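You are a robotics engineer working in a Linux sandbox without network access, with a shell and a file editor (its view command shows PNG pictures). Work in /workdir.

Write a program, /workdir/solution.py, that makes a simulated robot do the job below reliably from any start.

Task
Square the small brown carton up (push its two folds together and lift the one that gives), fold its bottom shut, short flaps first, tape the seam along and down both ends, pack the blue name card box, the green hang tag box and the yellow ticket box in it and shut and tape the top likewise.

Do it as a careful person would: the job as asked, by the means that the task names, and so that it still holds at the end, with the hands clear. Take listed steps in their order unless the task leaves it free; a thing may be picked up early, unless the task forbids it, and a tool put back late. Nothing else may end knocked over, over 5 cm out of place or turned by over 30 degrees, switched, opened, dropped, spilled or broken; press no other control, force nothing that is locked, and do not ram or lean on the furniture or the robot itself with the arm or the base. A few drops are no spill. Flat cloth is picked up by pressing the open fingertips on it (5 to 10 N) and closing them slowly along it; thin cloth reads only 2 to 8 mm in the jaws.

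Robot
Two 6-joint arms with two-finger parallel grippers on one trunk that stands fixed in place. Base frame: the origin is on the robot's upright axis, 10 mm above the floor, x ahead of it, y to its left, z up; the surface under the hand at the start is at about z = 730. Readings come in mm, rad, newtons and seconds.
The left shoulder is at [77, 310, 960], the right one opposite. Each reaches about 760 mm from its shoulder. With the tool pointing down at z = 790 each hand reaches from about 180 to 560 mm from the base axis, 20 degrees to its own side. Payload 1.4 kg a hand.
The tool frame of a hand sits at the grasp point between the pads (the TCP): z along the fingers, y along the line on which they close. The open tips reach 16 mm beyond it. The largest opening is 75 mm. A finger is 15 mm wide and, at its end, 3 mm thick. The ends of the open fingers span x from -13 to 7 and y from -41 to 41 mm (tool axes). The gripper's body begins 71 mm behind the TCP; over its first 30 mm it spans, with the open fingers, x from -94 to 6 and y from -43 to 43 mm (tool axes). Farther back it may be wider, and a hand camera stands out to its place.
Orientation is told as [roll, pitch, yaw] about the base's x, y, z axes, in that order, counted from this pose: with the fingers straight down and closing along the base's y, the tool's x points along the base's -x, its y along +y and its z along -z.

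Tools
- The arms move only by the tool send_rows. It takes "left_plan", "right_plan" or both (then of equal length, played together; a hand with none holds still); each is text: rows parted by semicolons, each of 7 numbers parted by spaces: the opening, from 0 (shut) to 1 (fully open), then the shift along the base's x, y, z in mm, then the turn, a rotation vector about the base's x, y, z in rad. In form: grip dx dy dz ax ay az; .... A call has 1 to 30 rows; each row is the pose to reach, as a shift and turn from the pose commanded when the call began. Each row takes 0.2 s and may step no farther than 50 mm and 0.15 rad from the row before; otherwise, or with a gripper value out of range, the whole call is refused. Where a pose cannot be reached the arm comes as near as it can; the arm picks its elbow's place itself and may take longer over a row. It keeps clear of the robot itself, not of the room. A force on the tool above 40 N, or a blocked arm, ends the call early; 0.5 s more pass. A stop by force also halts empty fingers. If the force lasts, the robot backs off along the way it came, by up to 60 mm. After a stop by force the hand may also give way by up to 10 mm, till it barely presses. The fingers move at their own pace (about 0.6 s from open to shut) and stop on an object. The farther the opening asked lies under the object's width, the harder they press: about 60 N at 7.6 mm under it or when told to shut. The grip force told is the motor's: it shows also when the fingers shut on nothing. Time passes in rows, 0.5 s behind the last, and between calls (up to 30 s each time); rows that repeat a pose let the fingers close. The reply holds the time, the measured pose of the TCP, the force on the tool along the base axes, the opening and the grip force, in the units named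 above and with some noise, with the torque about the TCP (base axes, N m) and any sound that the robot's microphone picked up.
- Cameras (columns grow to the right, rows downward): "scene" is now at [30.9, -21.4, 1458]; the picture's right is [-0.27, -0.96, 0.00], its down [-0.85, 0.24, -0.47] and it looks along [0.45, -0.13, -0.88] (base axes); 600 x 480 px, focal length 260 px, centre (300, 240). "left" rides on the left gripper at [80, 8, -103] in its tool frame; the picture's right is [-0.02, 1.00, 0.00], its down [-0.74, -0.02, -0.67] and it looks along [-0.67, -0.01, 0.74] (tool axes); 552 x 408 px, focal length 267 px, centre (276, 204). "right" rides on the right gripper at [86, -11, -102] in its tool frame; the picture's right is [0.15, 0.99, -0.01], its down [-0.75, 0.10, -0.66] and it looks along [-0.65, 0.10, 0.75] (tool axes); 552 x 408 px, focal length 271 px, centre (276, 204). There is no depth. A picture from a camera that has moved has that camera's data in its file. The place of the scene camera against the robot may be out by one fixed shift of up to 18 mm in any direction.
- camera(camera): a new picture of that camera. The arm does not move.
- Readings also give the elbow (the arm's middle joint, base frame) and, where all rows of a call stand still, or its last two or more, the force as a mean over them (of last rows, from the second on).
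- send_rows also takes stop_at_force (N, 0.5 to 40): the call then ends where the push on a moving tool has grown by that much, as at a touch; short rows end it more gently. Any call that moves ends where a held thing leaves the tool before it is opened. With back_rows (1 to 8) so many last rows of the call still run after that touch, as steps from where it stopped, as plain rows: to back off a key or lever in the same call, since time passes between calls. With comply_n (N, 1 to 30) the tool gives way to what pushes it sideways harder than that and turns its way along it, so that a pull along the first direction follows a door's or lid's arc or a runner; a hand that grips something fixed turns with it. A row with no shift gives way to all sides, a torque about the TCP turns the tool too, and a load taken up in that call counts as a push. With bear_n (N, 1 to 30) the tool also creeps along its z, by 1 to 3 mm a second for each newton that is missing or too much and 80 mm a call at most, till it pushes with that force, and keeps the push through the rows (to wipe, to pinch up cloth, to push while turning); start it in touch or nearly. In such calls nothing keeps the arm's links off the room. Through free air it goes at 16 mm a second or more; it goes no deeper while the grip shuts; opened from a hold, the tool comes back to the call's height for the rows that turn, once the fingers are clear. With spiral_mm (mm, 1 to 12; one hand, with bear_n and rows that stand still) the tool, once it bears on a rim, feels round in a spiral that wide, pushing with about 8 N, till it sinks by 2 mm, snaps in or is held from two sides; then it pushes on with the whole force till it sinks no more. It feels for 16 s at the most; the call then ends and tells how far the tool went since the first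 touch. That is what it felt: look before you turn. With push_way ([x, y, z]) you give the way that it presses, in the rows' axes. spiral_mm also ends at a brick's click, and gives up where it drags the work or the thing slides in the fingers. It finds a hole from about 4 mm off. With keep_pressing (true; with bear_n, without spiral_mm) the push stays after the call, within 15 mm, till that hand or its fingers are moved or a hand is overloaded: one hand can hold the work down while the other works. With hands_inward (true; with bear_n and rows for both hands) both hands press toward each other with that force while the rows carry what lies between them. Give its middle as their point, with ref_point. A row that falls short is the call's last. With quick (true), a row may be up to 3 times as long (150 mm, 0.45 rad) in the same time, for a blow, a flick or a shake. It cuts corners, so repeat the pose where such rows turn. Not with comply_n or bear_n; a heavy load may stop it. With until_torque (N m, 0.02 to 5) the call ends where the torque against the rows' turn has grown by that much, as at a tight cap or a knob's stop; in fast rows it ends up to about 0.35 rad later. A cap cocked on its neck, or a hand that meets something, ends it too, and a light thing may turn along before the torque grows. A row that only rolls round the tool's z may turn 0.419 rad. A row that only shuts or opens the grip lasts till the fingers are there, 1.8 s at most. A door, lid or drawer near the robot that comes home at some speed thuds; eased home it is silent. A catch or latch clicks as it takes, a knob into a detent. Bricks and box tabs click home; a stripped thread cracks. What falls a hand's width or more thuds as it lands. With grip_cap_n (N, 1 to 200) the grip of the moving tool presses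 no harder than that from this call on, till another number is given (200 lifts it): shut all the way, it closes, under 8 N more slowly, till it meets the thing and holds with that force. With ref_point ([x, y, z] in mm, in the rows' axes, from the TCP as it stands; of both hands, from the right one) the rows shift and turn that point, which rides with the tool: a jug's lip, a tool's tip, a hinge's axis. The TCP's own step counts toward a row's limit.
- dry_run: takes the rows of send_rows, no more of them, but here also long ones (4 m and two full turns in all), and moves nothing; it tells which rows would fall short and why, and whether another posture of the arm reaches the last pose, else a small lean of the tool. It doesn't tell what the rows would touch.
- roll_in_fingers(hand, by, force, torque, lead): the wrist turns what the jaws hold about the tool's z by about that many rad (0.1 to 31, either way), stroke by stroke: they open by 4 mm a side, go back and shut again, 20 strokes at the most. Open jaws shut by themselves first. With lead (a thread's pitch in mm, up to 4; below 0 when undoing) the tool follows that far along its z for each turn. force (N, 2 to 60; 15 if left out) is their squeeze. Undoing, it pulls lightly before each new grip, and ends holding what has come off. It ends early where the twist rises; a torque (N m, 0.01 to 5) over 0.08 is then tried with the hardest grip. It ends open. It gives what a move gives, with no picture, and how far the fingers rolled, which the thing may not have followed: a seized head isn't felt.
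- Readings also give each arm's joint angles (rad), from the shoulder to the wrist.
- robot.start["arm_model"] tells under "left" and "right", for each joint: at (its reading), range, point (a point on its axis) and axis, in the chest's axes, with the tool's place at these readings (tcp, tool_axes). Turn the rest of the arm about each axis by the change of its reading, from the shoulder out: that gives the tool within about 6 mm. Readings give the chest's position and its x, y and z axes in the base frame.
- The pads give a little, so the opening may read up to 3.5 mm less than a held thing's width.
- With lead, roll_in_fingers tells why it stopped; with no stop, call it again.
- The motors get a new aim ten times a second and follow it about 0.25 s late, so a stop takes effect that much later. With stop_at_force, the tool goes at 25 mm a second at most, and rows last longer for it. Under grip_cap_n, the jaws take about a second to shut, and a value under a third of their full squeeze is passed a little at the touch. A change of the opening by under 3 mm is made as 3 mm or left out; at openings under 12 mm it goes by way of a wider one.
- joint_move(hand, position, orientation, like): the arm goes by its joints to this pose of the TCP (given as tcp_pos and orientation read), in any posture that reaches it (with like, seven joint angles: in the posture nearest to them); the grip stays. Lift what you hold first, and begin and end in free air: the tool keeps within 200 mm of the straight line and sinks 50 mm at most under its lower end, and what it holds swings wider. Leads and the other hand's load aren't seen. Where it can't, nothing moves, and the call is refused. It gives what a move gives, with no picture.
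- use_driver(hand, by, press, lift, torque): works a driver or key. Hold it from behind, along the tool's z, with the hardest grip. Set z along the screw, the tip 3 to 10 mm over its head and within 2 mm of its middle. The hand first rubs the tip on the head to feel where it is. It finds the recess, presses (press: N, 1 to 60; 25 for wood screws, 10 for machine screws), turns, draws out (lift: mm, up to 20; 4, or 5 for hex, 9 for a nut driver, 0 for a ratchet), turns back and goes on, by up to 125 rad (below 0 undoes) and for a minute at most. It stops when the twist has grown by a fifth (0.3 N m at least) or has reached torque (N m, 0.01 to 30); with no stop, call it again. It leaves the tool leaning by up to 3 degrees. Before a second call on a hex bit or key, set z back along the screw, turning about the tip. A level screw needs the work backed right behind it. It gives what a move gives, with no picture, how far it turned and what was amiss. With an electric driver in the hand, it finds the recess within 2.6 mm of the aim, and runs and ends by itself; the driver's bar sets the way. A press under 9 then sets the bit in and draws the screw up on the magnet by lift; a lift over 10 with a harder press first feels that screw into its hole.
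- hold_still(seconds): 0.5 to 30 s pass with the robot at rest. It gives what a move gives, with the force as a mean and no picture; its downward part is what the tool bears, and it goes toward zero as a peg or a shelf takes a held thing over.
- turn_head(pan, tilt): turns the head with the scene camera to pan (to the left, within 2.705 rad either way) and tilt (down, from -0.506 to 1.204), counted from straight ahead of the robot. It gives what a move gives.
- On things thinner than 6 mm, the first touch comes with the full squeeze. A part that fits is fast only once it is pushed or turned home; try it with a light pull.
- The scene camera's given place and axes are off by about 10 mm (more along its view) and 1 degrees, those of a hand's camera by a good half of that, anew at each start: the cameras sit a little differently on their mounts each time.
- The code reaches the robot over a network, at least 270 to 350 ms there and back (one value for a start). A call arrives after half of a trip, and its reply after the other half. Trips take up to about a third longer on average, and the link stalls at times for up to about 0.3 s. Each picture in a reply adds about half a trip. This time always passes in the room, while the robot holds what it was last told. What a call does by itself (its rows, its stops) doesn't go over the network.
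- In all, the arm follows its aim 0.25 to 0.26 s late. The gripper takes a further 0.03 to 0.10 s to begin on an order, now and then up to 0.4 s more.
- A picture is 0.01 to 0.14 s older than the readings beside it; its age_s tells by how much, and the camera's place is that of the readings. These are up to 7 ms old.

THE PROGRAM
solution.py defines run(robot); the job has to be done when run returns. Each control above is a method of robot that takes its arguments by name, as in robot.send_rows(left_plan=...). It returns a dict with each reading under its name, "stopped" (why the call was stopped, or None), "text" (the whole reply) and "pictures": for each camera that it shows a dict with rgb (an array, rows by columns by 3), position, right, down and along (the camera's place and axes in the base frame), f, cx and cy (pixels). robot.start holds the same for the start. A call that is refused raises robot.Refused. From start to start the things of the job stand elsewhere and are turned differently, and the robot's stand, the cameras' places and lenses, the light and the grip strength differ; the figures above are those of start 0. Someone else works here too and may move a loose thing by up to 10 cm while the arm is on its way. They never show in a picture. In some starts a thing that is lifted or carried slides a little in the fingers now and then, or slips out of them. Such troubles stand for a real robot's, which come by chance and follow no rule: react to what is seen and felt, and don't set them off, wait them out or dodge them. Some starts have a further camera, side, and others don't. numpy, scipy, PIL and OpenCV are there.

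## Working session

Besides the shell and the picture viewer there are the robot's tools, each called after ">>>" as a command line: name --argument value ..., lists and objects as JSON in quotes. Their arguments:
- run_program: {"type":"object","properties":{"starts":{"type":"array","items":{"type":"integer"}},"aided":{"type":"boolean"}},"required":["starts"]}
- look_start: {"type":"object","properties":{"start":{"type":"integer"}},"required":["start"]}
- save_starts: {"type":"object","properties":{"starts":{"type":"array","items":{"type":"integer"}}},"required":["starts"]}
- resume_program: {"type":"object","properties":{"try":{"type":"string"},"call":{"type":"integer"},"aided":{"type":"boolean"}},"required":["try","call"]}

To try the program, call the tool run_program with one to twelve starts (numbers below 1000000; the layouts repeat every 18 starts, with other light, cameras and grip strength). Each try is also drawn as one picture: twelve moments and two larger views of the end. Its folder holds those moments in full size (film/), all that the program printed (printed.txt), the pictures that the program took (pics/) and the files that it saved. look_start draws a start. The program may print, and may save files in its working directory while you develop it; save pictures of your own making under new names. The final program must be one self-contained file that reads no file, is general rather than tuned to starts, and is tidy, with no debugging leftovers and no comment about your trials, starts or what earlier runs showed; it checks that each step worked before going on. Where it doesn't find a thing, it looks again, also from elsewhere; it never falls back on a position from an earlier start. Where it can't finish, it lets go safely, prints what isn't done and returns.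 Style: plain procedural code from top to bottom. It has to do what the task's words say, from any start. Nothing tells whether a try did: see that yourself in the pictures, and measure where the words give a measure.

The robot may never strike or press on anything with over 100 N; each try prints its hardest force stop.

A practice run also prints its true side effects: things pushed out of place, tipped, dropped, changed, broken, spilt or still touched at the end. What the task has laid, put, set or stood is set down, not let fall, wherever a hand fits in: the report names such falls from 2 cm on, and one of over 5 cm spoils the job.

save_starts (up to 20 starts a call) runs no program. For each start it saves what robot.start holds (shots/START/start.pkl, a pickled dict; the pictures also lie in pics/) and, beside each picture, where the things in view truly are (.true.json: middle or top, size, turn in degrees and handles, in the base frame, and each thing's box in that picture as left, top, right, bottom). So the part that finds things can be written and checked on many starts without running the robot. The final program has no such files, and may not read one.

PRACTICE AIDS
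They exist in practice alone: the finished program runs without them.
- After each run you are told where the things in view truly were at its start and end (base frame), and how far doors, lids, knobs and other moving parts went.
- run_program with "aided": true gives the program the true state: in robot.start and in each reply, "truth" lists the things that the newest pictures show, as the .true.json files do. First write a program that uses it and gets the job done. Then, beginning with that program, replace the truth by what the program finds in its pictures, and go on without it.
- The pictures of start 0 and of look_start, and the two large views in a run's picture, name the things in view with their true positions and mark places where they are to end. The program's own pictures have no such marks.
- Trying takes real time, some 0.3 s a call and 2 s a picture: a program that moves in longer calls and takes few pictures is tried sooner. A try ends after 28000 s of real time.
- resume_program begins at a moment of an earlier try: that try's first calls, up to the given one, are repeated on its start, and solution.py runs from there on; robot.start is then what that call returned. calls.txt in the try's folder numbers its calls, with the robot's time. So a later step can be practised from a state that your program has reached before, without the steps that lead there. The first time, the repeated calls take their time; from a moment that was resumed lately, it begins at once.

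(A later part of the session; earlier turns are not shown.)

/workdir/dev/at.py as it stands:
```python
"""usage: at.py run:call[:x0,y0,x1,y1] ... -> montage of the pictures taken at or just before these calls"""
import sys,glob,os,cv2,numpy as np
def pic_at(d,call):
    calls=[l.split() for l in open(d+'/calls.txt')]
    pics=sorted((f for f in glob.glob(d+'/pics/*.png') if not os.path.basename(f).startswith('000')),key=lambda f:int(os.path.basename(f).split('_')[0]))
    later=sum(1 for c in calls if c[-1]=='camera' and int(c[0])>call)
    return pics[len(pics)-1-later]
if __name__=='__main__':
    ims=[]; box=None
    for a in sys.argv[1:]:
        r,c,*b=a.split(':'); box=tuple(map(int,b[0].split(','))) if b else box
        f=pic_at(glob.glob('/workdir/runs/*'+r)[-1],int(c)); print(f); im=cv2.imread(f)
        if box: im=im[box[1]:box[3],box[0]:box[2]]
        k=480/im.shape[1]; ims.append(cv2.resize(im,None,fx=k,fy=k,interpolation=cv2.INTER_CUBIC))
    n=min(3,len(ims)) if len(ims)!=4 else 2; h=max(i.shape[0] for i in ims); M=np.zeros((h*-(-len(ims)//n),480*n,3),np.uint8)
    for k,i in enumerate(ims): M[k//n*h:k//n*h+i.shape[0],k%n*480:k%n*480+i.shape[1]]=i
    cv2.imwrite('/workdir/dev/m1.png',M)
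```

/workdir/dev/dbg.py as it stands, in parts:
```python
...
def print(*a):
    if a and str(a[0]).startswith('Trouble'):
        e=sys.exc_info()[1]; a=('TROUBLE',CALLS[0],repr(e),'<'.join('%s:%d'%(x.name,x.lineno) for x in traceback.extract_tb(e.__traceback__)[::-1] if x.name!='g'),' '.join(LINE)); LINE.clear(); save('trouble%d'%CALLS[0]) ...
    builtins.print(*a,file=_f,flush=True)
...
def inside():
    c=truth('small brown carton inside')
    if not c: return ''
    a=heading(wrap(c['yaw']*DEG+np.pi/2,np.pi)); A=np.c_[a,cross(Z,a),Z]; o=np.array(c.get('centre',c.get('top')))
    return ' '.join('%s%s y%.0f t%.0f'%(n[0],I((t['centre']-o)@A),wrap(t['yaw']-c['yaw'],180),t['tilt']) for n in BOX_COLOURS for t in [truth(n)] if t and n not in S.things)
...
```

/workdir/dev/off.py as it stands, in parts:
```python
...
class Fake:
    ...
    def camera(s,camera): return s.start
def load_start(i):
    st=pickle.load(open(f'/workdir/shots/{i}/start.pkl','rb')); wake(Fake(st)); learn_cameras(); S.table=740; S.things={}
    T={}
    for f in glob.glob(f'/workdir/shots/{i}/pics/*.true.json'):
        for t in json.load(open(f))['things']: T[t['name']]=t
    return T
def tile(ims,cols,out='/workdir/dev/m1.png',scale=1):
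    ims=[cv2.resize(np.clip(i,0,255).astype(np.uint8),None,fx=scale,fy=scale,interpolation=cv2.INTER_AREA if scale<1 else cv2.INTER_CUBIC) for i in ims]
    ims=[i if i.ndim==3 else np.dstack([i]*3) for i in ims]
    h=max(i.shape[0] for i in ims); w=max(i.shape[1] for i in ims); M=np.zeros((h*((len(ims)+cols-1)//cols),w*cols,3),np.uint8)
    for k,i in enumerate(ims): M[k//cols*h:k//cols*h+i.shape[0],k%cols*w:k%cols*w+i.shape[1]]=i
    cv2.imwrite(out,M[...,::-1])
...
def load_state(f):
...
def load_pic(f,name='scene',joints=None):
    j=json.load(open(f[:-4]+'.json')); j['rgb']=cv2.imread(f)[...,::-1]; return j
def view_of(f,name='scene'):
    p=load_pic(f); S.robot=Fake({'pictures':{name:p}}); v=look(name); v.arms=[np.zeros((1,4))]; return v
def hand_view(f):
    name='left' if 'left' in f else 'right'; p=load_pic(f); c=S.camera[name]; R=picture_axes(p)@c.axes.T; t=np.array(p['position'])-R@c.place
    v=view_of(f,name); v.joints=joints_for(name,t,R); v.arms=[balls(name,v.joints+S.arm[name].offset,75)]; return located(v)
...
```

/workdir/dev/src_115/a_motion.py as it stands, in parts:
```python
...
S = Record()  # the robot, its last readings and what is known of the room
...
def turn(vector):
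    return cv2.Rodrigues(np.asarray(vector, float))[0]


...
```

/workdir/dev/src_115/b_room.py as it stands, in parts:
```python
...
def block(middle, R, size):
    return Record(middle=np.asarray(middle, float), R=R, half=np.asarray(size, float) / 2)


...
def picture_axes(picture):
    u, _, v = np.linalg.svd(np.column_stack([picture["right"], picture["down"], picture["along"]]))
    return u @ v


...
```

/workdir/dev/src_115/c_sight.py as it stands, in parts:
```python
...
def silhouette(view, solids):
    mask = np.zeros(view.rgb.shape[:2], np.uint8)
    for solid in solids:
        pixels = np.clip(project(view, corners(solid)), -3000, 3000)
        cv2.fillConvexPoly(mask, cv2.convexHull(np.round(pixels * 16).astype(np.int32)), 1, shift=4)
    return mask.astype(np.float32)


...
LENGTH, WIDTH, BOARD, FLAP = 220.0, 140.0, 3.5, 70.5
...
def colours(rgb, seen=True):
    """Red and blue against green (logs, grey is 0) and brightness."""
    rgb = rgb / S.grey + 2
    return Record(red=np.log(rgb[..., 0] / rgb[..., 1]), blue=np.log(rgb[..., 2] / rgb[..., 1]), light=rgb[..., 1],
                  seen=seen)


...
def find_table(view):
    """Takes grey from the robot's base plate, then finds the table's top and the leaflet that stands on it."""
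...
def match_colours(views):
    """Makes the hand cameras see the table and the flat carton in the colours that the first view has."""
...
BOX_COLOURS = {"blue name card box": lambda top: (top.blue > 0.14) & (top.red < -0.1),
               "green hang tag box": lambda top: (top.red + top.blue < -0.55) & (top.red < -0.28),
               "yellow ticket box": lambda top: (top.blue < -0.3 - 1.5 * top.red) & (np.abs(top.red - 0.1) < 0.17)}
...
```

View /workdir/dev/m1.png

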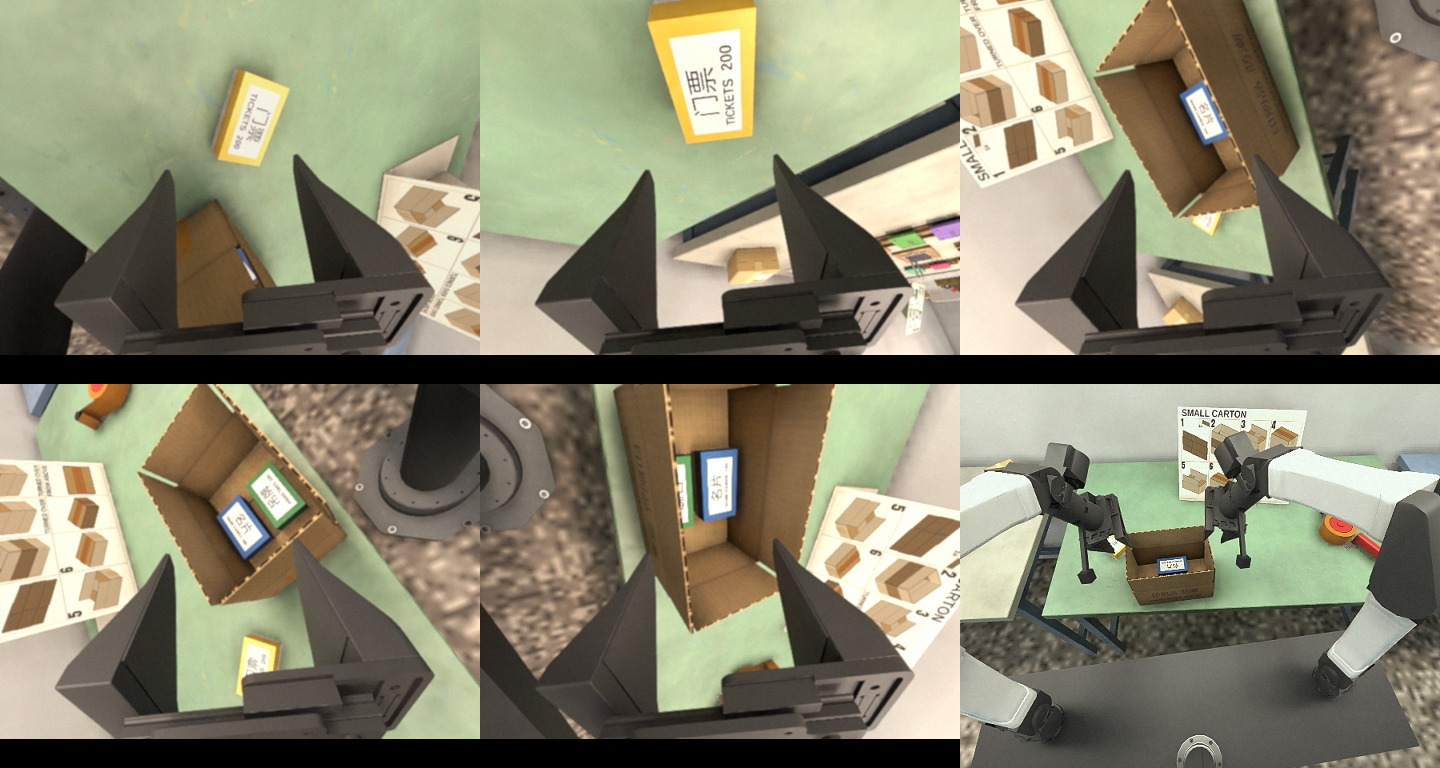

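```bash
cd /workdir && cat dev/off.py && sed -n 1,140p src/c_sight.py
```

```text
"""offline helper: loads src parts into one namespace"""
import glob,pickle,json,sys
for f in sorted(glob.glob('/workdir/src/[a-y]_*.py')): exec(compile(open(f).read(),f,'exec'))
np.set_printoptions(precision=2,suppress=True,linewidth=200)
class Fake:
    def __init__(s,st): s.start=st
    def camera(s,camera): return s.start
def load_start(i):
    st=pickle.load(open(f'/workdir/shots/{i}/start.pkl','rb')); wake(Fake(st)); learn_cameras(); S.table=740; S.things={}
    T={}
    for f in glob.glob(f'/workdir/shots/{i}/pics/*.true.json'):
        for t in json.load(open(f))['things']: T[t['name']]=t
    return T
def tile(ims,cols,out='/workdir/dev/m1.png',scale=1):
    ims=[cv2.resize(np.clip(i,0,255).astype(np.uint8),None,fx=scale,fy=scale,interpolation=cv2.INTER_AREA if scale<1 else cv2.INTER_CUBIC) for i in ims]
    ims=[i if i.ndim==3 else np.dstack([i]*3) for i in ims]
    h=max(i.shape[0] for i in ims); w=max(i.shape[1] for i in ims); M=np.zeros((h*((len(ims)+cols-1)//cols),w*cols,3),np.uint8)
    for k,i in enumerate(ims): M[k//cols*h:k//cols*h+i.shape[0],k%cols*w:k%cols*w+i.shape[1]]=i
    cv2.imwrite(out,M[...,::-1])
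def draw(im,v,solids,col=(255,0,0),k=1):
    for s in solids:
        cv2.polylines(im,[cv2.convexHull(np.round(((project(v,corners(s))+0.5)*k-0.5)*16).astype(np.int32))],True,col,1,cv2.LINE_AA,4)
def load_views(d):
    load_start(0); V,T,S.camera=pickle.load(open(d+'/views.pkl','rb'))
    for _,v in V: v.rgb=v.rgb.astype(np.float32)
    return V,T
def load_state(f):
    load_start(0); d=pickle.load(open(f,'rb')); d.pop('calls'); vars(S).update(d)
    vars(S).setdefault('lifted',set())
    for k in ('gun','gun_home'):
        if k in d: setattr(S,k,np.r_[d[k],0][:4])
    if 'inland' in d and 'maybe_table' not in d: S.maybe_table=(S.inland>0)|(S.inland>-60)&(MAP[...,0]<225)
    for c in S.camera.values(): vars(c).setdefault('cast',1)
    for a in S.arm.values(): a.carried=np.reshape(a.carried,(-1,4))
    if hasattr(S,'carton'): vars(S.carton).setdefault('taped',())
    if hasattr(getattr(S,'carton',0),'turns'): S.carton.stance=turn((1-S.carton.turns)*np.pi/2*X); del S.carton.turns
def load_pic(f,name='scene',joints=None):
    j=json.load(open(f[:-4]+'.json')); j['rgb']=cv2.imread(f)[...,::-1]; return j
def view_of(f,name='scene'):
    p=load_pic(f); S.robot=Fake({'pictures':{name:p}}); v=look(name); v.arms=[np.zeros((1,4))]; return v
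def hand_view(f):
    name='left' if 'left' in f else 'right'; p=load_pic(f); c=S.camera[name]; R=picture_axes(p)@c.axes.T; t=np.array(p['position'])-R@c.place
    v=view_of(f,name); v.joints=joints_for(name,t,R); v.arms=[balls(name,v.joints+S.arm[name].offset,75)]; return located(v)
def rectified(v,o,a,b,ra,rb,k=3):
    A,B=np.meshgrid(np.arange(*ra,1/k),np.arange(*rb,1/k)); im=np.clip(sample(v.rgb,project(v,o+A[...,None]*a+B[...,None]*b)),0,255).astype(np.uint8).copy()
    for x in range(int(np.ceil(ra[0]/10))*10,ra[1],10):
        u=int((x-ra[0])*k); cv2.line(im,(u,0),(u,8),(255,255,255))
        if x%20==0: cv2.putText(im,str(x),(u-10,20),0,0.35,(255,255,255))
    return im

# ---------------------------------------------------------------- fitting outlines to pictures

CORNERS = np.array([[a, b, c] for a in (-1, 1) for b in (-1, 1) for c in (-1, 1)], float)
TIP_CORNER = TIP + [3, 0, 0]
EDGES = [(axis, np.insert([a, b], axis, 0.0)) for axis in range(3) for a in (-1.0, 1.0) for b in (-1.0, 1.0)]


def corners(solid):
    return solid.middle + (CORNERS * solid.half) @ solid.R.T


def in_sight(view, points, margin=6):
    """Which points lie in the picture and are not hidden by the robot."""
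    pixels = project(view, points)
    rays = points - view.place
    length = np.linalg.norm(rays, axis=-1)
    seen = (rays @ view.axes[:, 2] > 40) & (pixels > 3).all(-1) & (pixels < np.array(view.rgb.shape[1::-1]) - 4).all(-1)
    for ball in np.vstack(view.arms):
        d = ball[:3] - view.place
        if d @ d > 75 ** 2:
            along = rays @ d / length
            seen &= (along < 0) | (along > length + ball[3]) | (d @ d - along ** 2 > (ball[3] + margin) ** 2)
    if view.place[2] > 880:
        seen &= view.place[0] + rays[..., 0] * np.minimum(1, (view.place[2] - 870) / np.maximum(-rays[..., 2], 1)) > 168
    return seen


def silhouette(view, solids):
    mask = np.zeros(view.rgb.shape[:2], np.uint8)
    for solid in solids:
        pixels = np.clip(project(view, corners(solid)), -3000, 3000)
        cv2.fillConvexPoly(mask, cv2.convexHull(np.round(pixels * 16).astype(np.int32)), 1, shift=4)
    return mask.astype(np.float32)


def outline(view, solids, spacing=6):
    """Points on the visible outline of the solids: solid's number, place in its axes, pixel, outward normal."""
    number, local, normals = [], [], []
    for i, solid in enumerate(solids):
        eye = (view.place - solid.middle) @ solid.R
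        for axis, signs in EDGES:
            if np.sum(signs * eye > solid.half) == 1 and solid.half[axis] > 6:
                count = max(2, int(2 * solid.half[axis] / spacing))
                points = signs + np.outer(np.linspace(-1, 1, count + 2)[1:-1], np.eye(3)[axis])
                out = cross(np.eye(3)[axis], signs * solid.half - eye)
                out = (solid.R @ out * np.sign(out @ signs)) @ view.axes
                number += [i] * count
                local += list(points)
                normals += [unit(out[:2])] * count
    number, local, normals = np.array(number), np.array(local), np.array(normals)
    points = placed(solids, number, local)
    pixels = project(view, points)
    beside = sample(silhouette(view, solids), pixels[:, None] + normals[:, None] * np.array([[2], [3.5], [6]]))
    keep = (beside.max(1) < 0.5) & in_sight(view, points)
    return number[keep], local[keep], pixels[keep], normals[keep]


def placed(solids, number, local):
    middle, R, half = (np.array([getattr(solid, key) for solid in solids])[number] for key in ("middle", "R", "half"))
    return middle + np.einsum("nij,nj->ni", R, local * half)


def warmth(view):
    """High on brown card; about zero on the table and on anything grey."""
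    if not hasattr(view, "warmth"):
        rgb = cv2.GaussianBlur(view.rgb, (0, 0), 0.7) + 12
        view.warmth = np.log(rgb[..., 0] / rgb[..., 2]) * 0.75 + np.log(rgb[..., 0] / rgb[..., 1]) * 0.25
    return view.warmth


def match_outline(view, solids, radius, signal):
    """For each outline point, the place nearby where the signal falls most steeply outward."""
    number, local, pixels, normals = outline(view, solids)
    if not len(number):
        return Record(number=number, local=local, pixels=pixels, normals=normals, expected=0)
    steps = np.arange(-radius - 3, radius + 3.1, 0.5)
    line = pixels[:, None] + normals[:, None] * steps[:, None]
    tangent = normals[:, None, ::-1] * [1, -1]
    profile = np.mean([sample(signal(view), line + k * tangent) for k in (-1.5, 0, 1.5)], 0)
    fall = -ndimage.gaussian_filter1d(profile, 2, axis=1, order=1)[:, 5:-5] * 7
    steps = steps[5:-5]
    best = 1 + (fall * (1 - 0.4 * (steps / radius) ** 2))[:, 1:-1].argmax(1)
    a, b, c = (fall[np.arange(len(best)), best + k] for k in (-1, 0, 1))
    good = (b > 0.12) & (b >= a) & (b >= c)
    found = pixels + normals * (steps[best] + 0.25 * (c - a) / np.maximum(2 * b - a - c, 1e-6))[:, None]
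    return Record(number=number[good], local=local[good], pixels=found[good], normals=normals[good],
                  expected=len(number))


def fit(views, model, start, spread, radii, signal=warmth):
    """Parameters, near the start, at which model(parameters) has the outline that the views show.

    Also gives the share of the outline that is found where the model has it."""
    start, spread = np.array(start, float), np.array(spread, float)

    def misses(z):
        solids = model(start + z * spread)
        return np.concatenate([np.sum((project(view, placed(solids, m.number, m.local)) - m.pixels) * m.normals, 1)
                               for view, m in zip(views, matches)])

    z = np.zeros(len(start))
    for radius in radii:
        solids = model(start + z * spread)
        matches = [match_outline(view, solids, radius, signal) for view in views]
        miss = misses(z)
        slope = np.column_stack([(misses(z + 0.01 * e) - miss) / 0.01 for e in np.eye(len(z))])
        change = np.zeros(len(z))
        for scale in np.linspace(radius, max(0.5, radius / 5), 6):
            weight = 1 / (1 + ((miss + slope @ change) / scale) ** 2) / (1.5 + scale) ** 2
            change = -np.linalg.solve(slope.T * weight @ slope + np.eye(len(z)), slope.T @ (weight * miss) + z)
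        z = z + change
    return start + z * spread, np.sum(np.abs(misses(z)) < 1.5) / max(1, sum(m.expected for m in matches))


# ---------------------------------------------------------------- the carton's shape
# Carton axes: x along the long walls, y from the front wall to the back wall, z toward the bottom flaps.

LENGTH, WIDTH, BOARD, FLAP = 220.0, 140.0, 3.5, 70.5
LONG_HALF, SHORT_HALF = 45.5, 42.0  # half the height of a long wall, of a short wall
FLAT = 2 * DEG
BOTTOM, TOP = 0, 1
LYING, BOTTOM_UP, ON_END, TOP_UP = turn(np.pi / 2 * X), np.eye(3), turn(np.pi / 2 * Y), turn(np.pi * Y)


def carton_axes(carton):
    return turn(carton.yaw * Z) @ carton.stance


def panels(carton):
    """The carton resting on the table: for front, right, back and left in turn the wall, bottom flap and top flap."""
    a, b = LENGTH / 2 * X, WIDTH / 2 * heading(carton.shear)
    hinges = [-a - b, a - b, a + b, b - a, -a - b]
    parts = []
    for k in range(4):
        along, middle = unit(hinges[k + 1] - hinges[k]), (hinges[k] + hinges[k + 1]) / 2
        inward = cross(Z, along)
        middle = middle - BOARD / 2 * inward
        length, half = (WIDTH, SHORT_HALF) if k % 2 else (LENGTH, LONG_HALF)
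        parts.append((middle, np.column_stack([along, inward, Z]), [length, BOARD, 2 * half]))
```

```bash
cd /workdir && grep -n "def colours" -A48 src/c_sight.py; grep -n "def match_colours" -A22 src/*.py; grep -n "def spot_box" -A28 src/c_sight.py; cat src/k_places.py | head -80
```

```text
176:def colours(rgb, seen=True):
177-    """Red and blue against green (logs, grey is 0) and brightness."""
178-    rgb = rgb / S.grey + 2
179-    return Record(red=np.log(rgb[..., 0] / rgb[..., 1]), blue=np.log(rgb[..., 2] / rgb[..., 1]), light=rgb[..., 1],
180-                  seen=seen)
181-
182-
183-def top_view(view, height):
184-    """The picture laid out on a level plane."""
185-    points = np.dstack([MAP, np.full(MAP.shape[:2], height)])
186-    return colours(sample(view.rgb, project(view, points)), in_sight(view, points, 4))
187-
188-
189-def inland(points):
190-    """How far these points lie inside the table's edge."""
191-    cells = np.clip(np.round((points[..., :2] - MAP[0, 0]) / CELL).astype(int), 0, np.array(MAP.shape[:2]) - 1)
192-    return S.inland[cells[..., 0], cells[..., 1]]
193-
194-
195-def best_place(layers, yaws, allowed=True):
196-    """Where a pattern fits best. layers: pairs of a map and a function that gives the pattern's weight at (x, y)."""
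197-    best = -np.inf, None, None
198-    reach = max(size for _, _, size in layers)
199-    x, y = np.meshgrid(*[CELL * np.arange(-int(reach / CELL), int(reach / CELL) + 1)] * 2, indexing="ij")
200-    for yaw in yaws:
201-        u, v = np.cos(yaw) * x + np.sin(yaw) * y, np.cos(yaw) * y - np.sin(yaw) * x
202-        score = 0
203-        for image, pattern, _ in layers:
204-            weight = pattern(u, v).astype(np.float32)
205-            score = score + cv2.filter2D(image.astype(np.float32), -1, weight / weight.sum(),
206-                                         borderType=cv2.BORDER_CONSTANT) / len(layers)
207-        score = np.where(allowed, score, -9)
208-        cell = np.unravel_index(score.argmax(), score.shape)
209-        if score[cell] > best[0]:
210-            best = score[cell], np.r_[MAP[cell], 0], yaw
211-    return best
212-
213-
214-def patch(x0, x1, y0, y1):
215-    return lambda x, y: (x > x0) & (x < x1) & (y > y0) & (y < y1)
216-
217-
218-def is_table(top):
219-    return top.seen & (top.red < -0.08) & (top.red > -0.33) & (top.blue < -0.02) & (top.blue > -0.33)
220-
221-
222-def is_card(top):
223-    return top.seen & (top.red > 0.02) & (top.red < 0.33) & (top.blue < 0.3 * top.red - 0.19) & (top.blue > -0.6)
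224-
src/c_sight.py:403:def match_colours(views):
src/c_sight.py-404-    """Makes the hand cameras see the table and the flat carton in the colours that the first view has."""
src/c_sight.py-405-    top, points = top_view(views[0], S.table), np.dstack([MAP, np.full(MAP.shape[:2], S.table)])
src/c_sight.py-406-    seen = {}
src/c_sight.py-407-    for name in S.camera:
src/c_sight.py-408-        maps = [(sample(view.rgb, project(view, points)), in_sight(view, points)) for view in views if view.name == name]
src/c_sight.py-409-        seen[name] = np.prod([np.median(np.vstack([rgb[part & visible] for rgb, visible in maps]), 0)
src/c_sight.py-410-                              for part in (is_table(top), is_card(top) & (S.inland > 0))], 0)
src/c_sight.py-411-    for hand in HANDS:
src/c_sight.py-412-        S.camera[hand].cast *= np.sqrt(seen[hand] / seen["scene"])
src/c_sight.py-413-
src/c_sight.py-414-
src/c_sight.py-415-# ---------------------------------------------------------------- the three boxes
src/c_sight.py-416-
src/c_sight.py-417-BOX_SIZE = np.array([97.0, 57.5, 34.5])
src/c_sight.py-418-BOX_COLOURS = {"blue name card box": lambda top: (top.blue > 0.14) & (top.red < -0.1),
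src/c_sight.py-419-               "green hang tag box": lambda top: (top.red + top.blue < -0.55) & (top.red < -0.28),
src/c_sight.py-420-               "yellow ticket box": lambda top: (top.blue < -0.3 - 1.5 * top.red) & (np.abs(top.red - 0.1) < 0.17)}
src/c_sight.py-421-
src/c_sight.py-422-
src/c_sight.py-423-def unlike_table(view):
src/c_sight.py-424-    """Zero on the table, lit or in shadow, and high on all else."""
src/c_sight.py-425-    if not hasattr(view, "unlike_table"):
444:def spot_box(view, name):
445-    """Roughly where the view has this box, which may be partly hidden: x, y and turn."""
446-    top = top_view(view, S.table + 28)
447-    colour = lid_colour(top, name)
448-    lid, label = patch(-50, 50, -30, 30), patch(-38, 38, -19, 19)
449-    white = top.seen & (np.abs(top.red) < 0.1) & (np.abs(top.blue) < 0.2) & ~is_table(top)
450-    bare = ndimage.binary_opening(is_table(top), iterations=2)
451-    score, middle, yaw = best_place([(colour + 0.4 * ~top.seen, lambda x, y: lid(x, y) & ~label(x, y), 60),
452-                                     (np.where(colour | white, 1, 0.4) - 1.4 * bare, lid, 60)],
453-                                    np.arange(0, 180, 6) * DEG,
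454-                                    S.maybe_table & (ndimage.uniform_filter(1.0 * colour, 33) > 0.04))
455-    return np.r_[middle[:2], yaw] if score > 0.46 else None
456-
457-
458-def refit_box(views, values, radii, size=BOX_SIZE):
459-    return fit(views, lambda v: [box_at(v)], np.r_[values[:3], size], np.r_[15, 15, 0.15, size / 19], radii, unlike_table)
460-
461-
462-def fit_tumbled_box(view, name):
463-    """Fits a box that may stand on any face. If it is on edge, its y points away from the coloured lid."""
464-    top = top_view(view, S.table + 35)
465-    amount = ndimage.gaussian_filter(1.0 * lid_colour(top, name), 8)
466-    if amount.max() < 0.15:
467-        return None, 0
468-    place = MAP[np.unravel_index(amount.argmax(), amount.shape)]
469-    values, share = max((refit_box([view], np.r_[place, yaw * DEG], (30, 22, 16, 10, 6, 4, 3, 2), BOX_SIZE[order])
470-                         for order in ([0, 1, 2], [0, 2, 1], [1, 2, 0]) for yaw in range(0, 180, 20)),
471-                        key=lambda found: found[1])
472-    box = box_at(values)

# ---------------------------------------------------------------- choosing where to work

USUAL_TAPING = np.array([435, 45, -4 * DEG, 0])


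def choose_taping_place(height):
    """Where the carton stands end on, so that the gun gets round it and the left hand onto its flaps."""
    S.held = gun_in_hand(USUAL_SEAT)
    trunk, leaflet = obstacles(*S.things), S.things["leaflet"]

    def score(values):
        place, yaw, swivel = np.r_[values[:2], 0], values[2], values[3]
        S.seam = Record(top=place + (S.table + height) * Z, way=-heading(yaw))
        track = [on_track(t, gap=8) for t in (-END - 52, -END - 30, -END, END + 30)] + [on_track(END + 57, steeper=6)]
        gun = [np.c_[g.place + (GUN_BALLS[:, :3] - ROLLER) @ (g.R @ S.held.axes).T, GUN_BALLS[:, 3]] for g in track]
        right_arm = [shape_at("right", goal) for goal in track]
        holding = strained("left", fork(S.seam.top, yaw, swivel, 38, HOLDING_FORCE))
        left_arm = shape_at("left", holding)
        reaching = np.vstack(gun + [shape[:-8] for shape in right_arm])
        folding = [reach_margin(hand, [pressing(S.seam.top + 70 * Z - 80 * inward, inward)])
                   for hand in HANDS for inward in [heading(yaw - SIDE[hand] * np.pi / 2)]]
        tipping = max(tipping_margin(Record(place=place, yaw=yaw), first) for first in (40, 55)) if height > 100 else 1
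        room = np.array([min(folding) / DEG + 3, tipping / DEG + 9,
                         reach_margin("right", track) / DEG, reach_margin("left", [holding]) / DEG,
                         gap_to(reaching, trunk), gap_to(left_arm[:-8], trunk), gap_to(reaching, leaflet) / 2,
                         gap_between(left_arm, np.vstack(right_arm[:3])) - 22, 30 - swivel / DEG / 2,
                         inland(rim(floor_area(place, yaw, -114, 114, -20, 20))).min() / 2 + 6])
        return -np.linalg.norm(np.minimum(room - 15, 0)) - np.linalg.norm((values - USUAL_TAPING) * [0.03, 0.03, 8, 6])

    x, y, yaw, swivel = best_by_trial(score, [390, -120, -0.55, 0], [490, 110, 0.1, 0.6])
    return Record(place=np.array([x, y, 0]), yaw=yaw, swivel=swivel)
```

```bash
cd /workdir && cat dev/dbg.py | head -120; cat dev/b.sh; ls runs | tail -40 | tr '\n' ' '
```

```text
# ---- debug layer (development only)
import builtins, pickle, copy, sys, time as _time
np.set_printoptions(precision=2,suppress=True,linewidth=200)
_f=open('out.txt','w'); VERB=[0]; CALLS=[0]
import traceback
def print(*a):
    if a and str(a[0]).startswith('Trouble'):
        e=sys.exc_info()[1]; a=('TROUBLE',CALLS[0],repr(e),'<'.join('%s:%d'%(x.name,x.lineno) for x in traceback.extract_tb(e.__traceback__)[::-1] if x.name!='g'),' '.join(LINE)); LINE.clear(); save('trouble%d'%CALLS[0]); pic('scene')
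    builtins.print(*a,file=_f,flush=True)
def I(v): return '['+' '.join('%.0f'%x for x in np.ravel(v))+']'
class Spy:
    def __init__(s,r): s.r=r; s.start=r.start; s.Refused=r.Refused; s.truth=r.start.get('truth')
    def __getattr__(s,n):
        def f(**k):
            try: o=getattr(s.r,n)(**k)
            except s.Refused as e: print('REFUSED',n,e); raise
            finally: CALLS[0]+=1
            s.truth=o.get('truth',s.truth)
            if n=='joint_move': print('RELAX',CALLS[0],k['hand'],caller())
            return o
        return f
def caller():
    f=sys._getframe(2); o=[]
    while f and len(o)<2:
        if f.f_code.co_name not in('move','play','<module>','g','<genexpr>','relax','go'): o.append(f.f_code.co_name)
        f=f.f_back
    return '<'.join(o)
def things():
    T=S.robot.truth; return (T['things'] if isinstance(T,dict) else T) or []
def truth(name):
    for t in things():
        if t['name']==name: return t
def pic(c): return S.robot.camera(camera=c)['pictures'][c]
def state():
    o=[]
    for t in things():
        n=t['name']
        if 'now' in t and 'carton' in n:
            if abs(t['now'])>1.5 and n[-4:]=='flap' and not (abs(t['now']-90)<1.5 and 'bottom' in n and S.carton.taped): o.append(''.join(w[0] for w in n.split()[3:5])+'=%.0f'%t['now'])
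            elif n.endswith('back wall'): o.append('sh=%.0f'%(180-t['now']))
            elif n.endswith('left wall'): o.append('sh=%.0f'%t['now'])
        elif n=='small brown carton': o.append('C%s y%.0f t%.0f'%(I(t['centre']),t['yaw'],t['tilt']))
    return ' '.join(sorted(set(o)))
def angles(tag='',*cams):
    for c in cams if S.robot.truth else (): pic(c)
    print('##',CALLS[0],tag,state())
def hook(name,after=None,before=None):
    f=globals()[name]
    def g(*a,**k):
        if before: before(*a,**k)
        r=f(*a,**k)
        if after: after(r,*a,**k)
        return r
    globals()[name]=g
def _(ok,paths,**o):
    ex=[l for l in S.last_text.split('\n') if not l.startswith(('left_','right_','time_s','chest','head','left joints','right joints')) and 'stops so far' not in l and l.strip('heard: ip,')]
    if not ok or ex: print('NOTE',CALLS[0],caller(),[x.replace('approached as far as the arm can','').replace('the commanded pose is now the measured one','').replace('(the readings are from after the stop)','') for x in ex],*[I(joints_for(h,*S.arm[h].command)/DEG) for h in paths if not ok])
    for h,p in paths.items():
        g=p[-1]; m=[np.minimum(q-LOW,HIGH-q) for q in (posture(h,x)-S.arm[h].offset for x in p)]; m=np.min(m,0)
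        if m.min()<0.01: print('LIMIT',CALLS[0],caller(),h,I(m/DEG))
        if VERB[0]: print('  ',CALLS[0],h[0],I(g.place),'err',(where(h,g.point)-g.place).round(1),'F',I(felt(h)))
hook('play',_)
def save(tag):
    pickle.dump({k:v for k,v in vars(S).items() if k not in('robot',)}|{'calls':CALLS[0]},open('state_%s.pkl'%tag,'wb'))
def restore(robot,blob):
    import base64,zlib
    D=[pickle.loads(zlib.decompress(base64.b64decode(b))) for b in blob]; t=robot.hold_still(seconds=0.5)['time_s'] if len(D)>1 else 0
    d=min(D,key=lambda d: abs(t-2-d['now']['time_s'])); CALLS[0]+=d.pop('calls'); vars(S).update(d); S.robot=robot; S.heard=""
    [vars(c).setdefault('cast',1) for c in S.camera.values()]; vars(S).setdefault('lifted',{'tape gun'} if getattr(S,'gun_moved',0) else set()); vars(S).setdefault('maybe_table',(S.inland>0)|(S.inland>-60)&(MAP[...,0]<225)); vars(S).setdefault('gun_yaw',getattr(S,'gun_home',S.gun)[2]); [vars(a).setdefault('unsure',False) for a in S.arm.values()]; vars(S).setdefault('doubted',NONE); vars(S).setdefault('grip',TAPING_GRIP); vars(S).setdefault('first_seat',None); vars(S.arm['left']).setdefault('widths',(45,68)); vars(S.arm['right']).setdefault('widths',(15,28))
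    [setattr(S,k,np.r_[d[k],0][:4]) for k in ('gun','gun_home') if k in d]
    if isinstance(getattr(S,'taping',0),Record): S.taping.swivel=0; S.taping=[S.taping,choose_taping_place(98)]
def steps(first=None,last=99):
    for i,(n,f) in list(enumerate(STEPS))[getattr(S,'step',0) if first is None else first:last+1]:
        S.step=i; save('%02d'%i); print('STEP',i,n,'call',CALLS[0],'t',S.now['time_s'],'cpu %.0f'%_time.process_time())
        if not carry_out(n,f): raise Failed(n)
    S.step=i+1; save('%02d'%S.step); print('DONE','call',CALLS[0],'t',S.now['time_s'])
def run(robot):
    import traceback
    robot=Spy(robot); _s=robot.send_rows
    def send_rows(**k): o=_s(**k); S.last_text=o['text']; return o
    robot.send_rows=send_rows
    try:
        if 'BLOB' in globals(): restore(robot,BLOB)
        else: wake(robot); learn_cameras(); expect_room()
        main(robot)
    except Exception as e:
        print('FAILED',CALLS[0],repr(e),'<'.join('%s:%d'%(x.name,x.lineno) for x in traceback.extract_tb(e.__traceback__)[::-1] if x.name!='g')); save('crash')
        for c in ('scene','left','right'): pic(c)
        angles('crash '+' '.join(LINE))
_easiest=easiest
def easiest(hand,plans,*t):
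    plans=list(plans); p=_easiest(hand,plans,*t); e=ease(hand,p,obstacles(*t))
    if e<8: print('   easiest',caller(),hand,'%.0f'%e)
    return p
def snap(tag,v,c):
    im=cv2.resize(v.rgb.astype(np.uint8),None,fx=2,fy=2,interpolation=cv2.INTER_CUBIC)
    for s in panels(c):
        for p in project(v,corners(s)): cv2.circle(im,tuple(np.round(p*2+.5).astype(int)),1,(255,0,0),-1)
    x,y=(2*project(v,c.place+(S.table+100)*Z)).astype(int)
    cv2.imwrite('see_%03d_%s.png'%(CALLS[0],tag),im[max(0,y-170):y+170,max(0,x-220):x+220,::-1])
SEEN={}
hook('look',lambda v,n: SEEN.__setitem__(n,v))
def stance_name(c): return [n for n in ('LYING','BOTTOM_UP','ON_END','TOP_UP') if np.allclose(globals()[n],c.stance)]
def _(c,*a,**k):
    print('SEE',CALLS[0],*stance_name(c),I(c.place[:2]),'yaw %.0f sh %.0f'%(c.yaw/DEG,c.shear/DEG),'%.2f'%refit_carton([SEEN['scene']],c,radii=(2,))[1],I(c.flaps[upper_end()]/DEG) if 'flaps' in k else '','|',state()); snap('c',SEEN['scene'],c)
hook('locate_carton',_)
hook('inspect_carton',lambda v,h: print('INSPECT',I(S.carton.place[:2]),I(carton_values(S.carton)[2:]/DEG),'|',state(),inside()))
def inside():
    c=truth('small brown carton inside')
    if not c: return ''
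    a=heading(wrap(c['yaw']*DEG+np.pi/2,np.pi)); A=np.c_[a,cross(Z,a),Z]; o=np.array(c.get('centre',c.get('top')))
    return ' '.join('%s%s y%.0f t%.0f'%(n[0],I((t['centre']-o)@A),wrap(t['yaw']-c['yaw'],180),t['tilt']) for n in BOX_COLOURS for t in [truth(n)] if t and n not in S.things)
SHARE=[0]
hook('fit',lambda r,*a,**k: SHARE.__setitem__(0,r[1]))
def _(ok,v,n,rough):
    t=truth(n); k=S.things.get(n); p,y=(S.gun[:2],S.gun[2]) if ok and n=='tape gun' else (k[0].middle[:2],bearing(k[0].R[:,0])) if ok else (rough[:2],rough[2]) if rough is not None else (np.zeros(2),0)
    t=t or truth('red '+n)
    if v.name!='scene' or not ok: print('  meas',CALLS[0],v.name[0],n.split()[0],'ok' if ok else 'NO','%.2f'%SHARE[0],I(p),'%.0f'%(y/DEG),*(['off',I(p-t['centre'][:2]),'%.0f'%wrap(y/DEG-t['yaw'],180),'t%.0f'%t['tilt']] if t else []))
hook('measure',_)
#!/bin/bash
# usage: b.sh eN [state.pkl ...]  -> solution.py (experiment build); with several states the one nearest in time is taken
cd /workdir
cat src/[a-y]_*.py dev/dbg.py > solution.py
e=$1; shift
if [ -n "$1" ]; then python3 - "$@" >> solution.py <<'P'
import zlib,base64,pickle,sys
B=[open(f,'rb').read() for f in sys.argv[1:]]; print('BLOB=',[base64.b64encode(zlib.compress(b)) for b in B])
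for f,b in zip(sys.argv[1:],B): sys.stderr.write('%s: resume at call %d\n'%(f,pickle.loads(b)['calls']))
P
fi
cat dev/$e.py >> solution.py
python3 -m py_compile solution.py && rm -rf __pycache__
109_start134 110_start127 111_start135 112_start144 112_start145 112_start146 112_start147 112_start148 112_start149 112_start150 112_start151 112_start152 112_start153 112_start154 112_start155 113_start127 113_start135 113_start139 113_start144 113_start147 113_start148 113_start151 113_start153 114_start127 114_start135 114_start147 114_start148 114_start151 115_start156 115_start157 115_start158 115_start159 115_start160 115_start161 115_start162 115_start163 115_start165 115_start169 115_start171 115_start172 
```

```bash
cd /workdir && grep -n "S.grey" src/*.py; sed -n 423,443p src/c_sight.py; cat > dev/t_in.py <<'E'
exec(open('/workdir/dev/off.py').read())
import os
def told_view(f):
    name=os.path.basename(f)[:-4].split('_')[1]; p=load_pic(f)
    v=Record(name=name,rgb=np.float32(p['rgb']/S.camera[name].cast),f=p['f'],centre=np.array([p['cx'],p['cy']])-.5,place=np.array(p['position'],float),axes=picture_axes(p),arms=[np.zeros((1,4))])
    return v
def prepare(d):
    load_start(0); pics=sorted(glob.glob(d+'/pics/*.png'),key=lambda f:int(os.path.basename(f).split('_')[0]))[3:]
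    v=view_of(pics[0]); find_table(v)
    V=[v]+[hand_view(f) for f in pics[1:15] if 'scene' not in f]
    match_colours(V)
    return pics
if __name__=='__main__':
    d='runs/115_start169'; prepare(d); print(S.grey,S.camera['left'].cast)
    ims=[]
    for n in (495,497,500):
        v=told_view(f'{d}/pics/{n}_left.png'); m=BOX_COLOURS['yellow ticket box'](colours(v.rgb)); im=v.rgb.copy(); im[m]=(255,0,255); ims.append(im); print(m.sum())
    tile(ims,3,scale=0.85)
E
python3 dev/t_in.py
```

```text
src/c_sight.py:178:    rgb = rgb / S.grey + 2
src/c_sight.py:233:    S.grey = np.median(sample(view.rgb, project(view, plate))[0], 0)
src/c_sight.py:234:    S.grey /= S.grey[1]
src/c_sight.py:431:        view.unlike_table = np.clip(2.5 * np.linalg.norm(tint - usual - np.log(S.grey[::2]), axis=2) - 0.1, 0, 0.45)
src/c_sight.py:491:        rgb = cv2.GaussianBlur(view.rgb, (0, 0), 0.7) / S.grey + 4
def unlike_table(view):
    """Zero on the table, lit or in shadow, and high on all else."""
    if not hasattr(view, "unlike_table"):
        rgb = cv2.GaussianBlur(view.rgb, (0, 0), 0.7) + 2
        tint = np.log(rgb[..., ::2] / rgb[..., 1:2])
        top = top_view(view, S.table)
        table = is_table(top) & (S.inland > 0)
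        usual = np.median([top.red[table], top.blue[table]], 1) if table.sum() > 300 else [-0.16, -0.14]
        view.unlike_table = np.clip(2.5 * np.linalg.norm(tint - usual - np.log(S.grey[::2]), axis=2) - 0.1, 0, 0.45)
    return view.unlike_table


def box_at(values):
    return block([values[0], values[1], S.table + values[5] / 2], turn(values[2] * Z), values[3:])


def lid_colour(top, name):
    """Where the map has this box's colour, on the table and within the arms' reach."""
    return top.seen & BOX_COLOURS[name](top) & S.maybe_table & (np.linalg.norm(MAP - [60, 200], axis=2) < 780)


[1.02 1.   0.93] [1.1  1.01 1.03]
1113
1142
803
```

View /workdir/dev/m1.png

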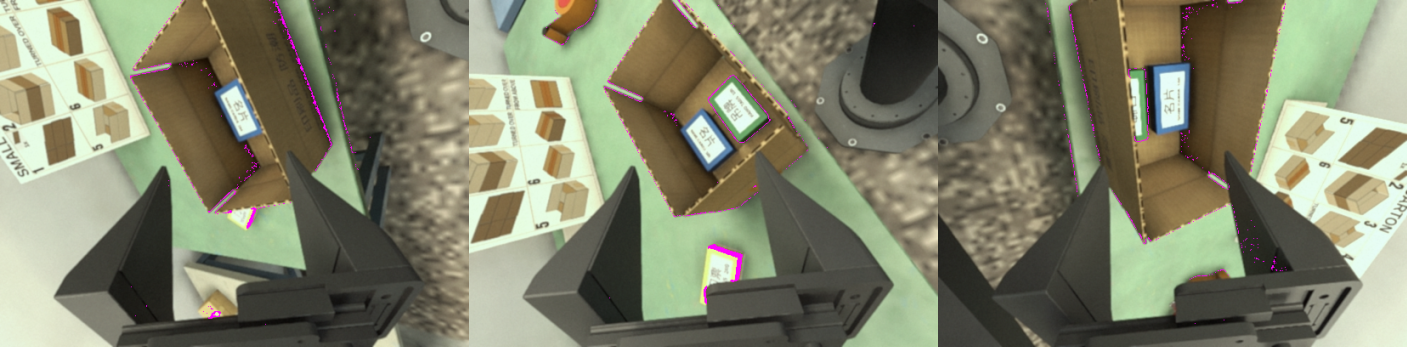

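```bash
cd /workdir && cat > dev/t_in2.py <<'E'
exec(open('/workdir/dev/off.py').read())
import os; sys.path.insert(0,'/workdir/dev')
from at import pic_at
from multiprocessing import Pool
def one(d):
    out=[]
    calls=[l.split() for l in open(d+'/calls.txt')]
    for k in (10,11,12,13):
        f=f'{d}/state_{k}.pkl'
        if not os.path.exists(f) or not os.path.exists(f'{d}/state_{k-1:02d}.pkl'): continue
        n=pickle.load(open(f,'rb'))['calls']; load_state(f)
        cams=[int(c[0]) for c in calls if c[-1]=='camera' and int(c[0])<=n][-3:]
        fs=[pic_at(d,c) for c in cams]
        if not all('left' in x for x in fs): continue
        V=[hand_view(x) for x in fs]
        mouth = block(S.carton.place + (S.table + 160) * Z, turn(S.carton.yaw * Z), [LENGTH - 20, WIDTH - 20, 0])
        pile = block(S.carton.place + (S.table + 45) * Z, turn(S.carton.yaw * Z), [LENGTH , WIDTH, 80])
        out.append((d,k,fs,[np.float16(v.rgb/S.grey) for v in V],[silhouette(v,[mouth])>0 for v in V],[silhouette(v,[pile])>0 for v in V]))
    return out
if __name__=='__main__':
    ds=[os.path.dirname(f) for f in sorted(glob.glob('runs/*/state_13.pkl')) if int(f[5:8])>=85]
    print(len(ds))
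    with Pool(6) as p: R=sum(p.map(one,ds),[])
    pickle.dump(R,open('/tmp/inside.pkl','wb')); print(len(R))
E
nproc; free -g | head -2; time python3 dev/t_in2.py
```

```text
2
               total        used        free      shared  buff/cache   available
Mem:               3           0           3           0           0           3
51
183
real	0m9.665s
user	0m12.945s
sys	0m4.324s
```

```bash
cd /workdir && cat > dev/t_in3.py <<'E'
exec(open('/workdir/dev/off.py').read())
R=pickle.load(open('/tmp/inside.pkl','rb')); S.grey=np.ones(3)
def v0(rgb,n): return BOX_COLOURS[n](colours(rgb))
def v1(rgb,n): return ndimage.binary_opening(BOX_COLOURS[n](colours(rgb)),np.ones((3,3)))
def v2(rgb,n):
    c=colours(rgb); return ndimage.binary_opening(BOX_COLOURS[n](c)&(c.light>30),np.ones((3,3)))
def v3(rgb,n):
    c=colours(rgb+10); return ndimage.binary_opening(BOX_COLOURS[n](c),np.ones((3,3)))
def v4(rgb,n):
    c=colours(rgb+10); return ndimage.binary_opening(BOX_COLOURS[n](c),np.ones((4,4)))
for f in (v0,v1,v2,v3,v4):
  for i,n in enumerate(BOX_COLOURS):
    P,N=[],[]
    for d,k,fs,ims,M,Q in R:
        s=max((f(np.float32(im),n)&m).sum() for im,m in zip(ims,M))
        (P if k>10+i else N).append((int(s),d[5:]+':%d'%k))
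    P.sort(); N.sort(); print(f.__name__,n[:5],len(P),len(N),'pos',P[:3],P[len(P)//2][0],'neg',N[-3:])
E
python3 dev/t_in3.py
```

```text
v0 blue  132 51 pos [(436, '101_start118:13'), (442, '099_start88:12'), (460, '107_start133:13')] 1160 neg [(1834, '099_start82:10'), (1950, '100_start102:10'), (1975, '095_start60:10')]
v0 green 81 102 pos [(91, '101_start118:13'), (125, '101_start112:13'), (135, '099_start76:12')] 410 neg [(1124, '100_start90:11'), (1223, '100_start106:11'), (1282, '099_start75:11')]
v0 yello 30 153 pos [(1211, '101_start125:13'), (1250, '101_start114:13'), (1289, '112_start145:13')] 1650 neg [(2093, '100_start106:12'), (2306, '099_start76:12'), (2470, '095_start66:12')]
v1 blue  132 51 pos [(429, '101_start118:13'), (431, '099_start88:12'), (447, '107_start133:13')] 1156 neg [(1831, '099_start82:10'), (1942, '100_start102:10'), (1959, '095_start60:10')]
v1 green 81 102 pos [(69, '101_start118:13'), (123, '101_start112:13'), (132, '099_start76:12')] 391 neg [(1121, '100_start90:11'), (1221, '100_start106:11'), (1276, '099_start75:11')]
v1 yello 30 153 pos [(1085, '101_start125:13'), (1109, '101_start114:13'), (1151, '107_start139:13')] 1501 neg [(2070, '100_start106:12'), (2222, '099_start76:12'), (2407, '095_start66:12')]
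v2 blue  132 51 pos [(373, '101_start118:13'), (379, '107_start133:13'), (418, '099_start88:12')] 1000 neg [(1831, '099_start82:10'), (1911, '100_start102:10'), (1938, '095_start60:10')]
v2 green 81 102 pos [(69, '101_start118:13'), (119, '099_start76:12'), (122, '101_start111:13')] 373 neg [(1121, '100_start90:11'), (1197, '100_start106:11'), (1276, '099_start75:11')]
v2 yello 30 153 pos [(1085, '101_start125:13'), (1109, '101_start114:13'), (1140, '107_start139:13')] 1501 neg [(2070, '100_start106:12'), (2222, '099_start76:12'), (2407, '095_start66:12')]
v3 blue  132 51 pos [(403, '099_start88:12'), (407, '101_start118:13'), (414, '107_start133:13')] 1130 neg [(1783, '099_start82:10'), (1877, '095_start60:10'), (1885, '100_start102:10')]
v3 green 81 102 pos [(54, '101_start118:13'), (110, '112_start146:13'), (117, '101_start112:13')] 337 neg [(1081, '100_start90:11'), (1149, '099_start75:11'), (1173, '100_start106:11')]
v3 yello 30 153 pos [(1084, '101_start125:13'), (1146, '101_start114:13'), (1201, '112_start145:13')] 1714 neg [(2078, '100_start106:12'), (2179, '099_start76:12'), (2335, '095_start66:12')]
v4 blue  132 51 pos [(326, '099_start88:12'), (329, '101_start118:13'), (349, '107_start133:13')] 1114 neg [(1780, '099_start82:10'), (1859, '095_start60:10'), (1876, '100_start102:10')]
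v4 green 81 102 pos [(45, '101_start118:13'), (72, '101_start118:12'), (102, '100_start99:12')] 330 neg [(975, '099_start74:11'), (1011, '099_start75:11'), (1079, '100_start106:11')]
v4 yello 30 153 pos [(1060, '101_start125:13'), (1095, '101_start114:13'), (1111, '112_start145:13')] 1630 neg [(2072, '100_start106:12'), (2178, '099_start76:12'), (2329, '095_start66:12')]
```

```bash
cd /workdir && sed -i 's/(P if k>10+i else N)/k+=int(d[5:8])<=100\n        if k<=11+i: (P if k==11+i else N)/' dev/t_in3.py && python3 dev/t_in3.py
```

```text
v0 blue  51 30 pos [(777, '100_start101:11'), (900, '100_start104:11'), (909, '101_start118:11')] 1329 neg [(0, '112_start153:10'), (0, '112_start154:10'), (0, '112_start155:10')]
v0 green 51 81 pos [(411, '101_start118:12'), (520, '107_start133:12'), (522, '099_start88:12')] 893 neg [(20, '107_start141:11'), (22, '112_start152:11'), (30, '101_start122:11')]
v0 yello 51 132 pos [(925, '100_start103:13'), (1044, '099_start88:13'), (1211, '101_start125:13')] 1699 neg [(607, '100_start105:12'), (657, '112_start146:10'), (749, '112_start147:10')]
v1 blue  51 30 pos [(776, '100_start101:11'), (900, '100_start104:11'), (901, '101_start118:11')] 1317 neg [(0, '112_start153:10'), (0, '112_start154:10'), (0, '112_start155:10')]
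v1 green 51 81 pos [(366, '101_start118:12'), (473, '107_start133:12'), (493, '099_start88:12')] 879 neg [(0, '112_start154:11'), (0, '112_start155:10'), (0, '112_start155:11')]
v1 yello 51 132 pos [(815, '100_start103:13'), (1008, '099_start88:13'), (1085, '101_start125:13')] 1520 neg [(51, '101_start125:11'), (58, '100_start97:12'), (99, '095_start71:12')]
v2 blue  51 30 pos [(736, '101_start118:11'), (747, '100_start101:11'), (798, '100_start104:11')] 1218 neg [(0, '112_start153:10'), (0, '112_start154:10'), (0, '112_start155:10')]
v2 green 51 81 pos [(366, '101_start118:12'), (473, '107_start133:12'), (493, '099_start88:12')] 874 neg [(0, '112_start154:11'), (0, '112_start155:10'), (0, '112_start155:11')]
v2 yello 51 132 pos [(815, '100_start103:13'), (1008, '099_start88:13'), (1085, '101_start125:13')] 1520 neg [(51, '101_start125:11'), (58, '100_start97:12'), (99, '095_start71:12')]
v3 blue  51 30 pos [(761, '100_start101:11'), (868, '101_start118:11'), (886, '100_start104:11')] 1276 neg [(0, '112_start153:10'), (0, '112_start154:10'), (0, '112_start155:10')]
v3 green 51 81 pos [(295, '101_start118:12'), (399, '107_start133:12'), (427, '099_start88:12')] 844 neg [(0, '112_start154:11'), (0, '112_start155:10'), (0, '112_start155:11')]
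v3 yello 51 132 pos [(893, '100_start103:13'), (1013, '099_start88:13'), (1084, '101_start125:13')] 1673 neg [(58, '100_start97:12'), (63, '100_start105:11'), (88, '095_start71:12')]
v4 blue  51 30 pos [(684, '100_start101:11'), (794, '101_start118:11'), (814, '100_start104:11')] 1267 neg [(0, '112_start153:10'), (0, '112_start154:10'), (0, '112_start155:10')]
v4 green 51 81 pos [(72, '101_start118:12'), (170, '107_start133:12'), (247, '099_start88:12')] 750 neg [(0, '112_start154:11'), (0, '112_start155:10'), (0, '112_start155:11')]
v4 yello 51 132 pos [(893, '100_start103:13'), (985, '099_start73:13'), (1010, '099_start88:13')] 1630 neg [(40, '100_start97:12'), (42, '107_start133:11'), (82, '095_start71:12')]
```

```bash
cd /workdir && cat > dev/t_in4.py <<'E'
exec(open('/workdir/dev/off.py').read())
R=pickle.load(open('/tmp/inside.pkl','rb')); S.grey=np.ones(3)
def v1(rgb,n): return ndimage.binary_opening(BOX_COLOURS[n](colours(rgb)),np.ones((3,3)))
o=[]
for d,k,fs,ims,M,Q in R:
    k+=int(d[5:8])<=100; tag=d[5:]+':%d'%k
    if tag in('095_start71:12','100_start97:12','101_start118:12'):
        n=list(BOX_COLOURS)[1 if '118' in tag else 2]
        s,im,m=max((((v1(np.float32(im),n)&m).sum(),np.float32(im),m) for im,m in zip(ims,M)),key=lambda x:x[0])
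        im[v1(im,n)&m]=(255,0,255); im[m&~ndimage.binary_erosion(m)]=(255,0,0); o.append(im); print(tag,s)
tile(o,3,scale=0.85)
E
python3 dev/t_in4.py
```

```text
095_start71:12 99
100_start97:12 58
101_start118:12 366
```

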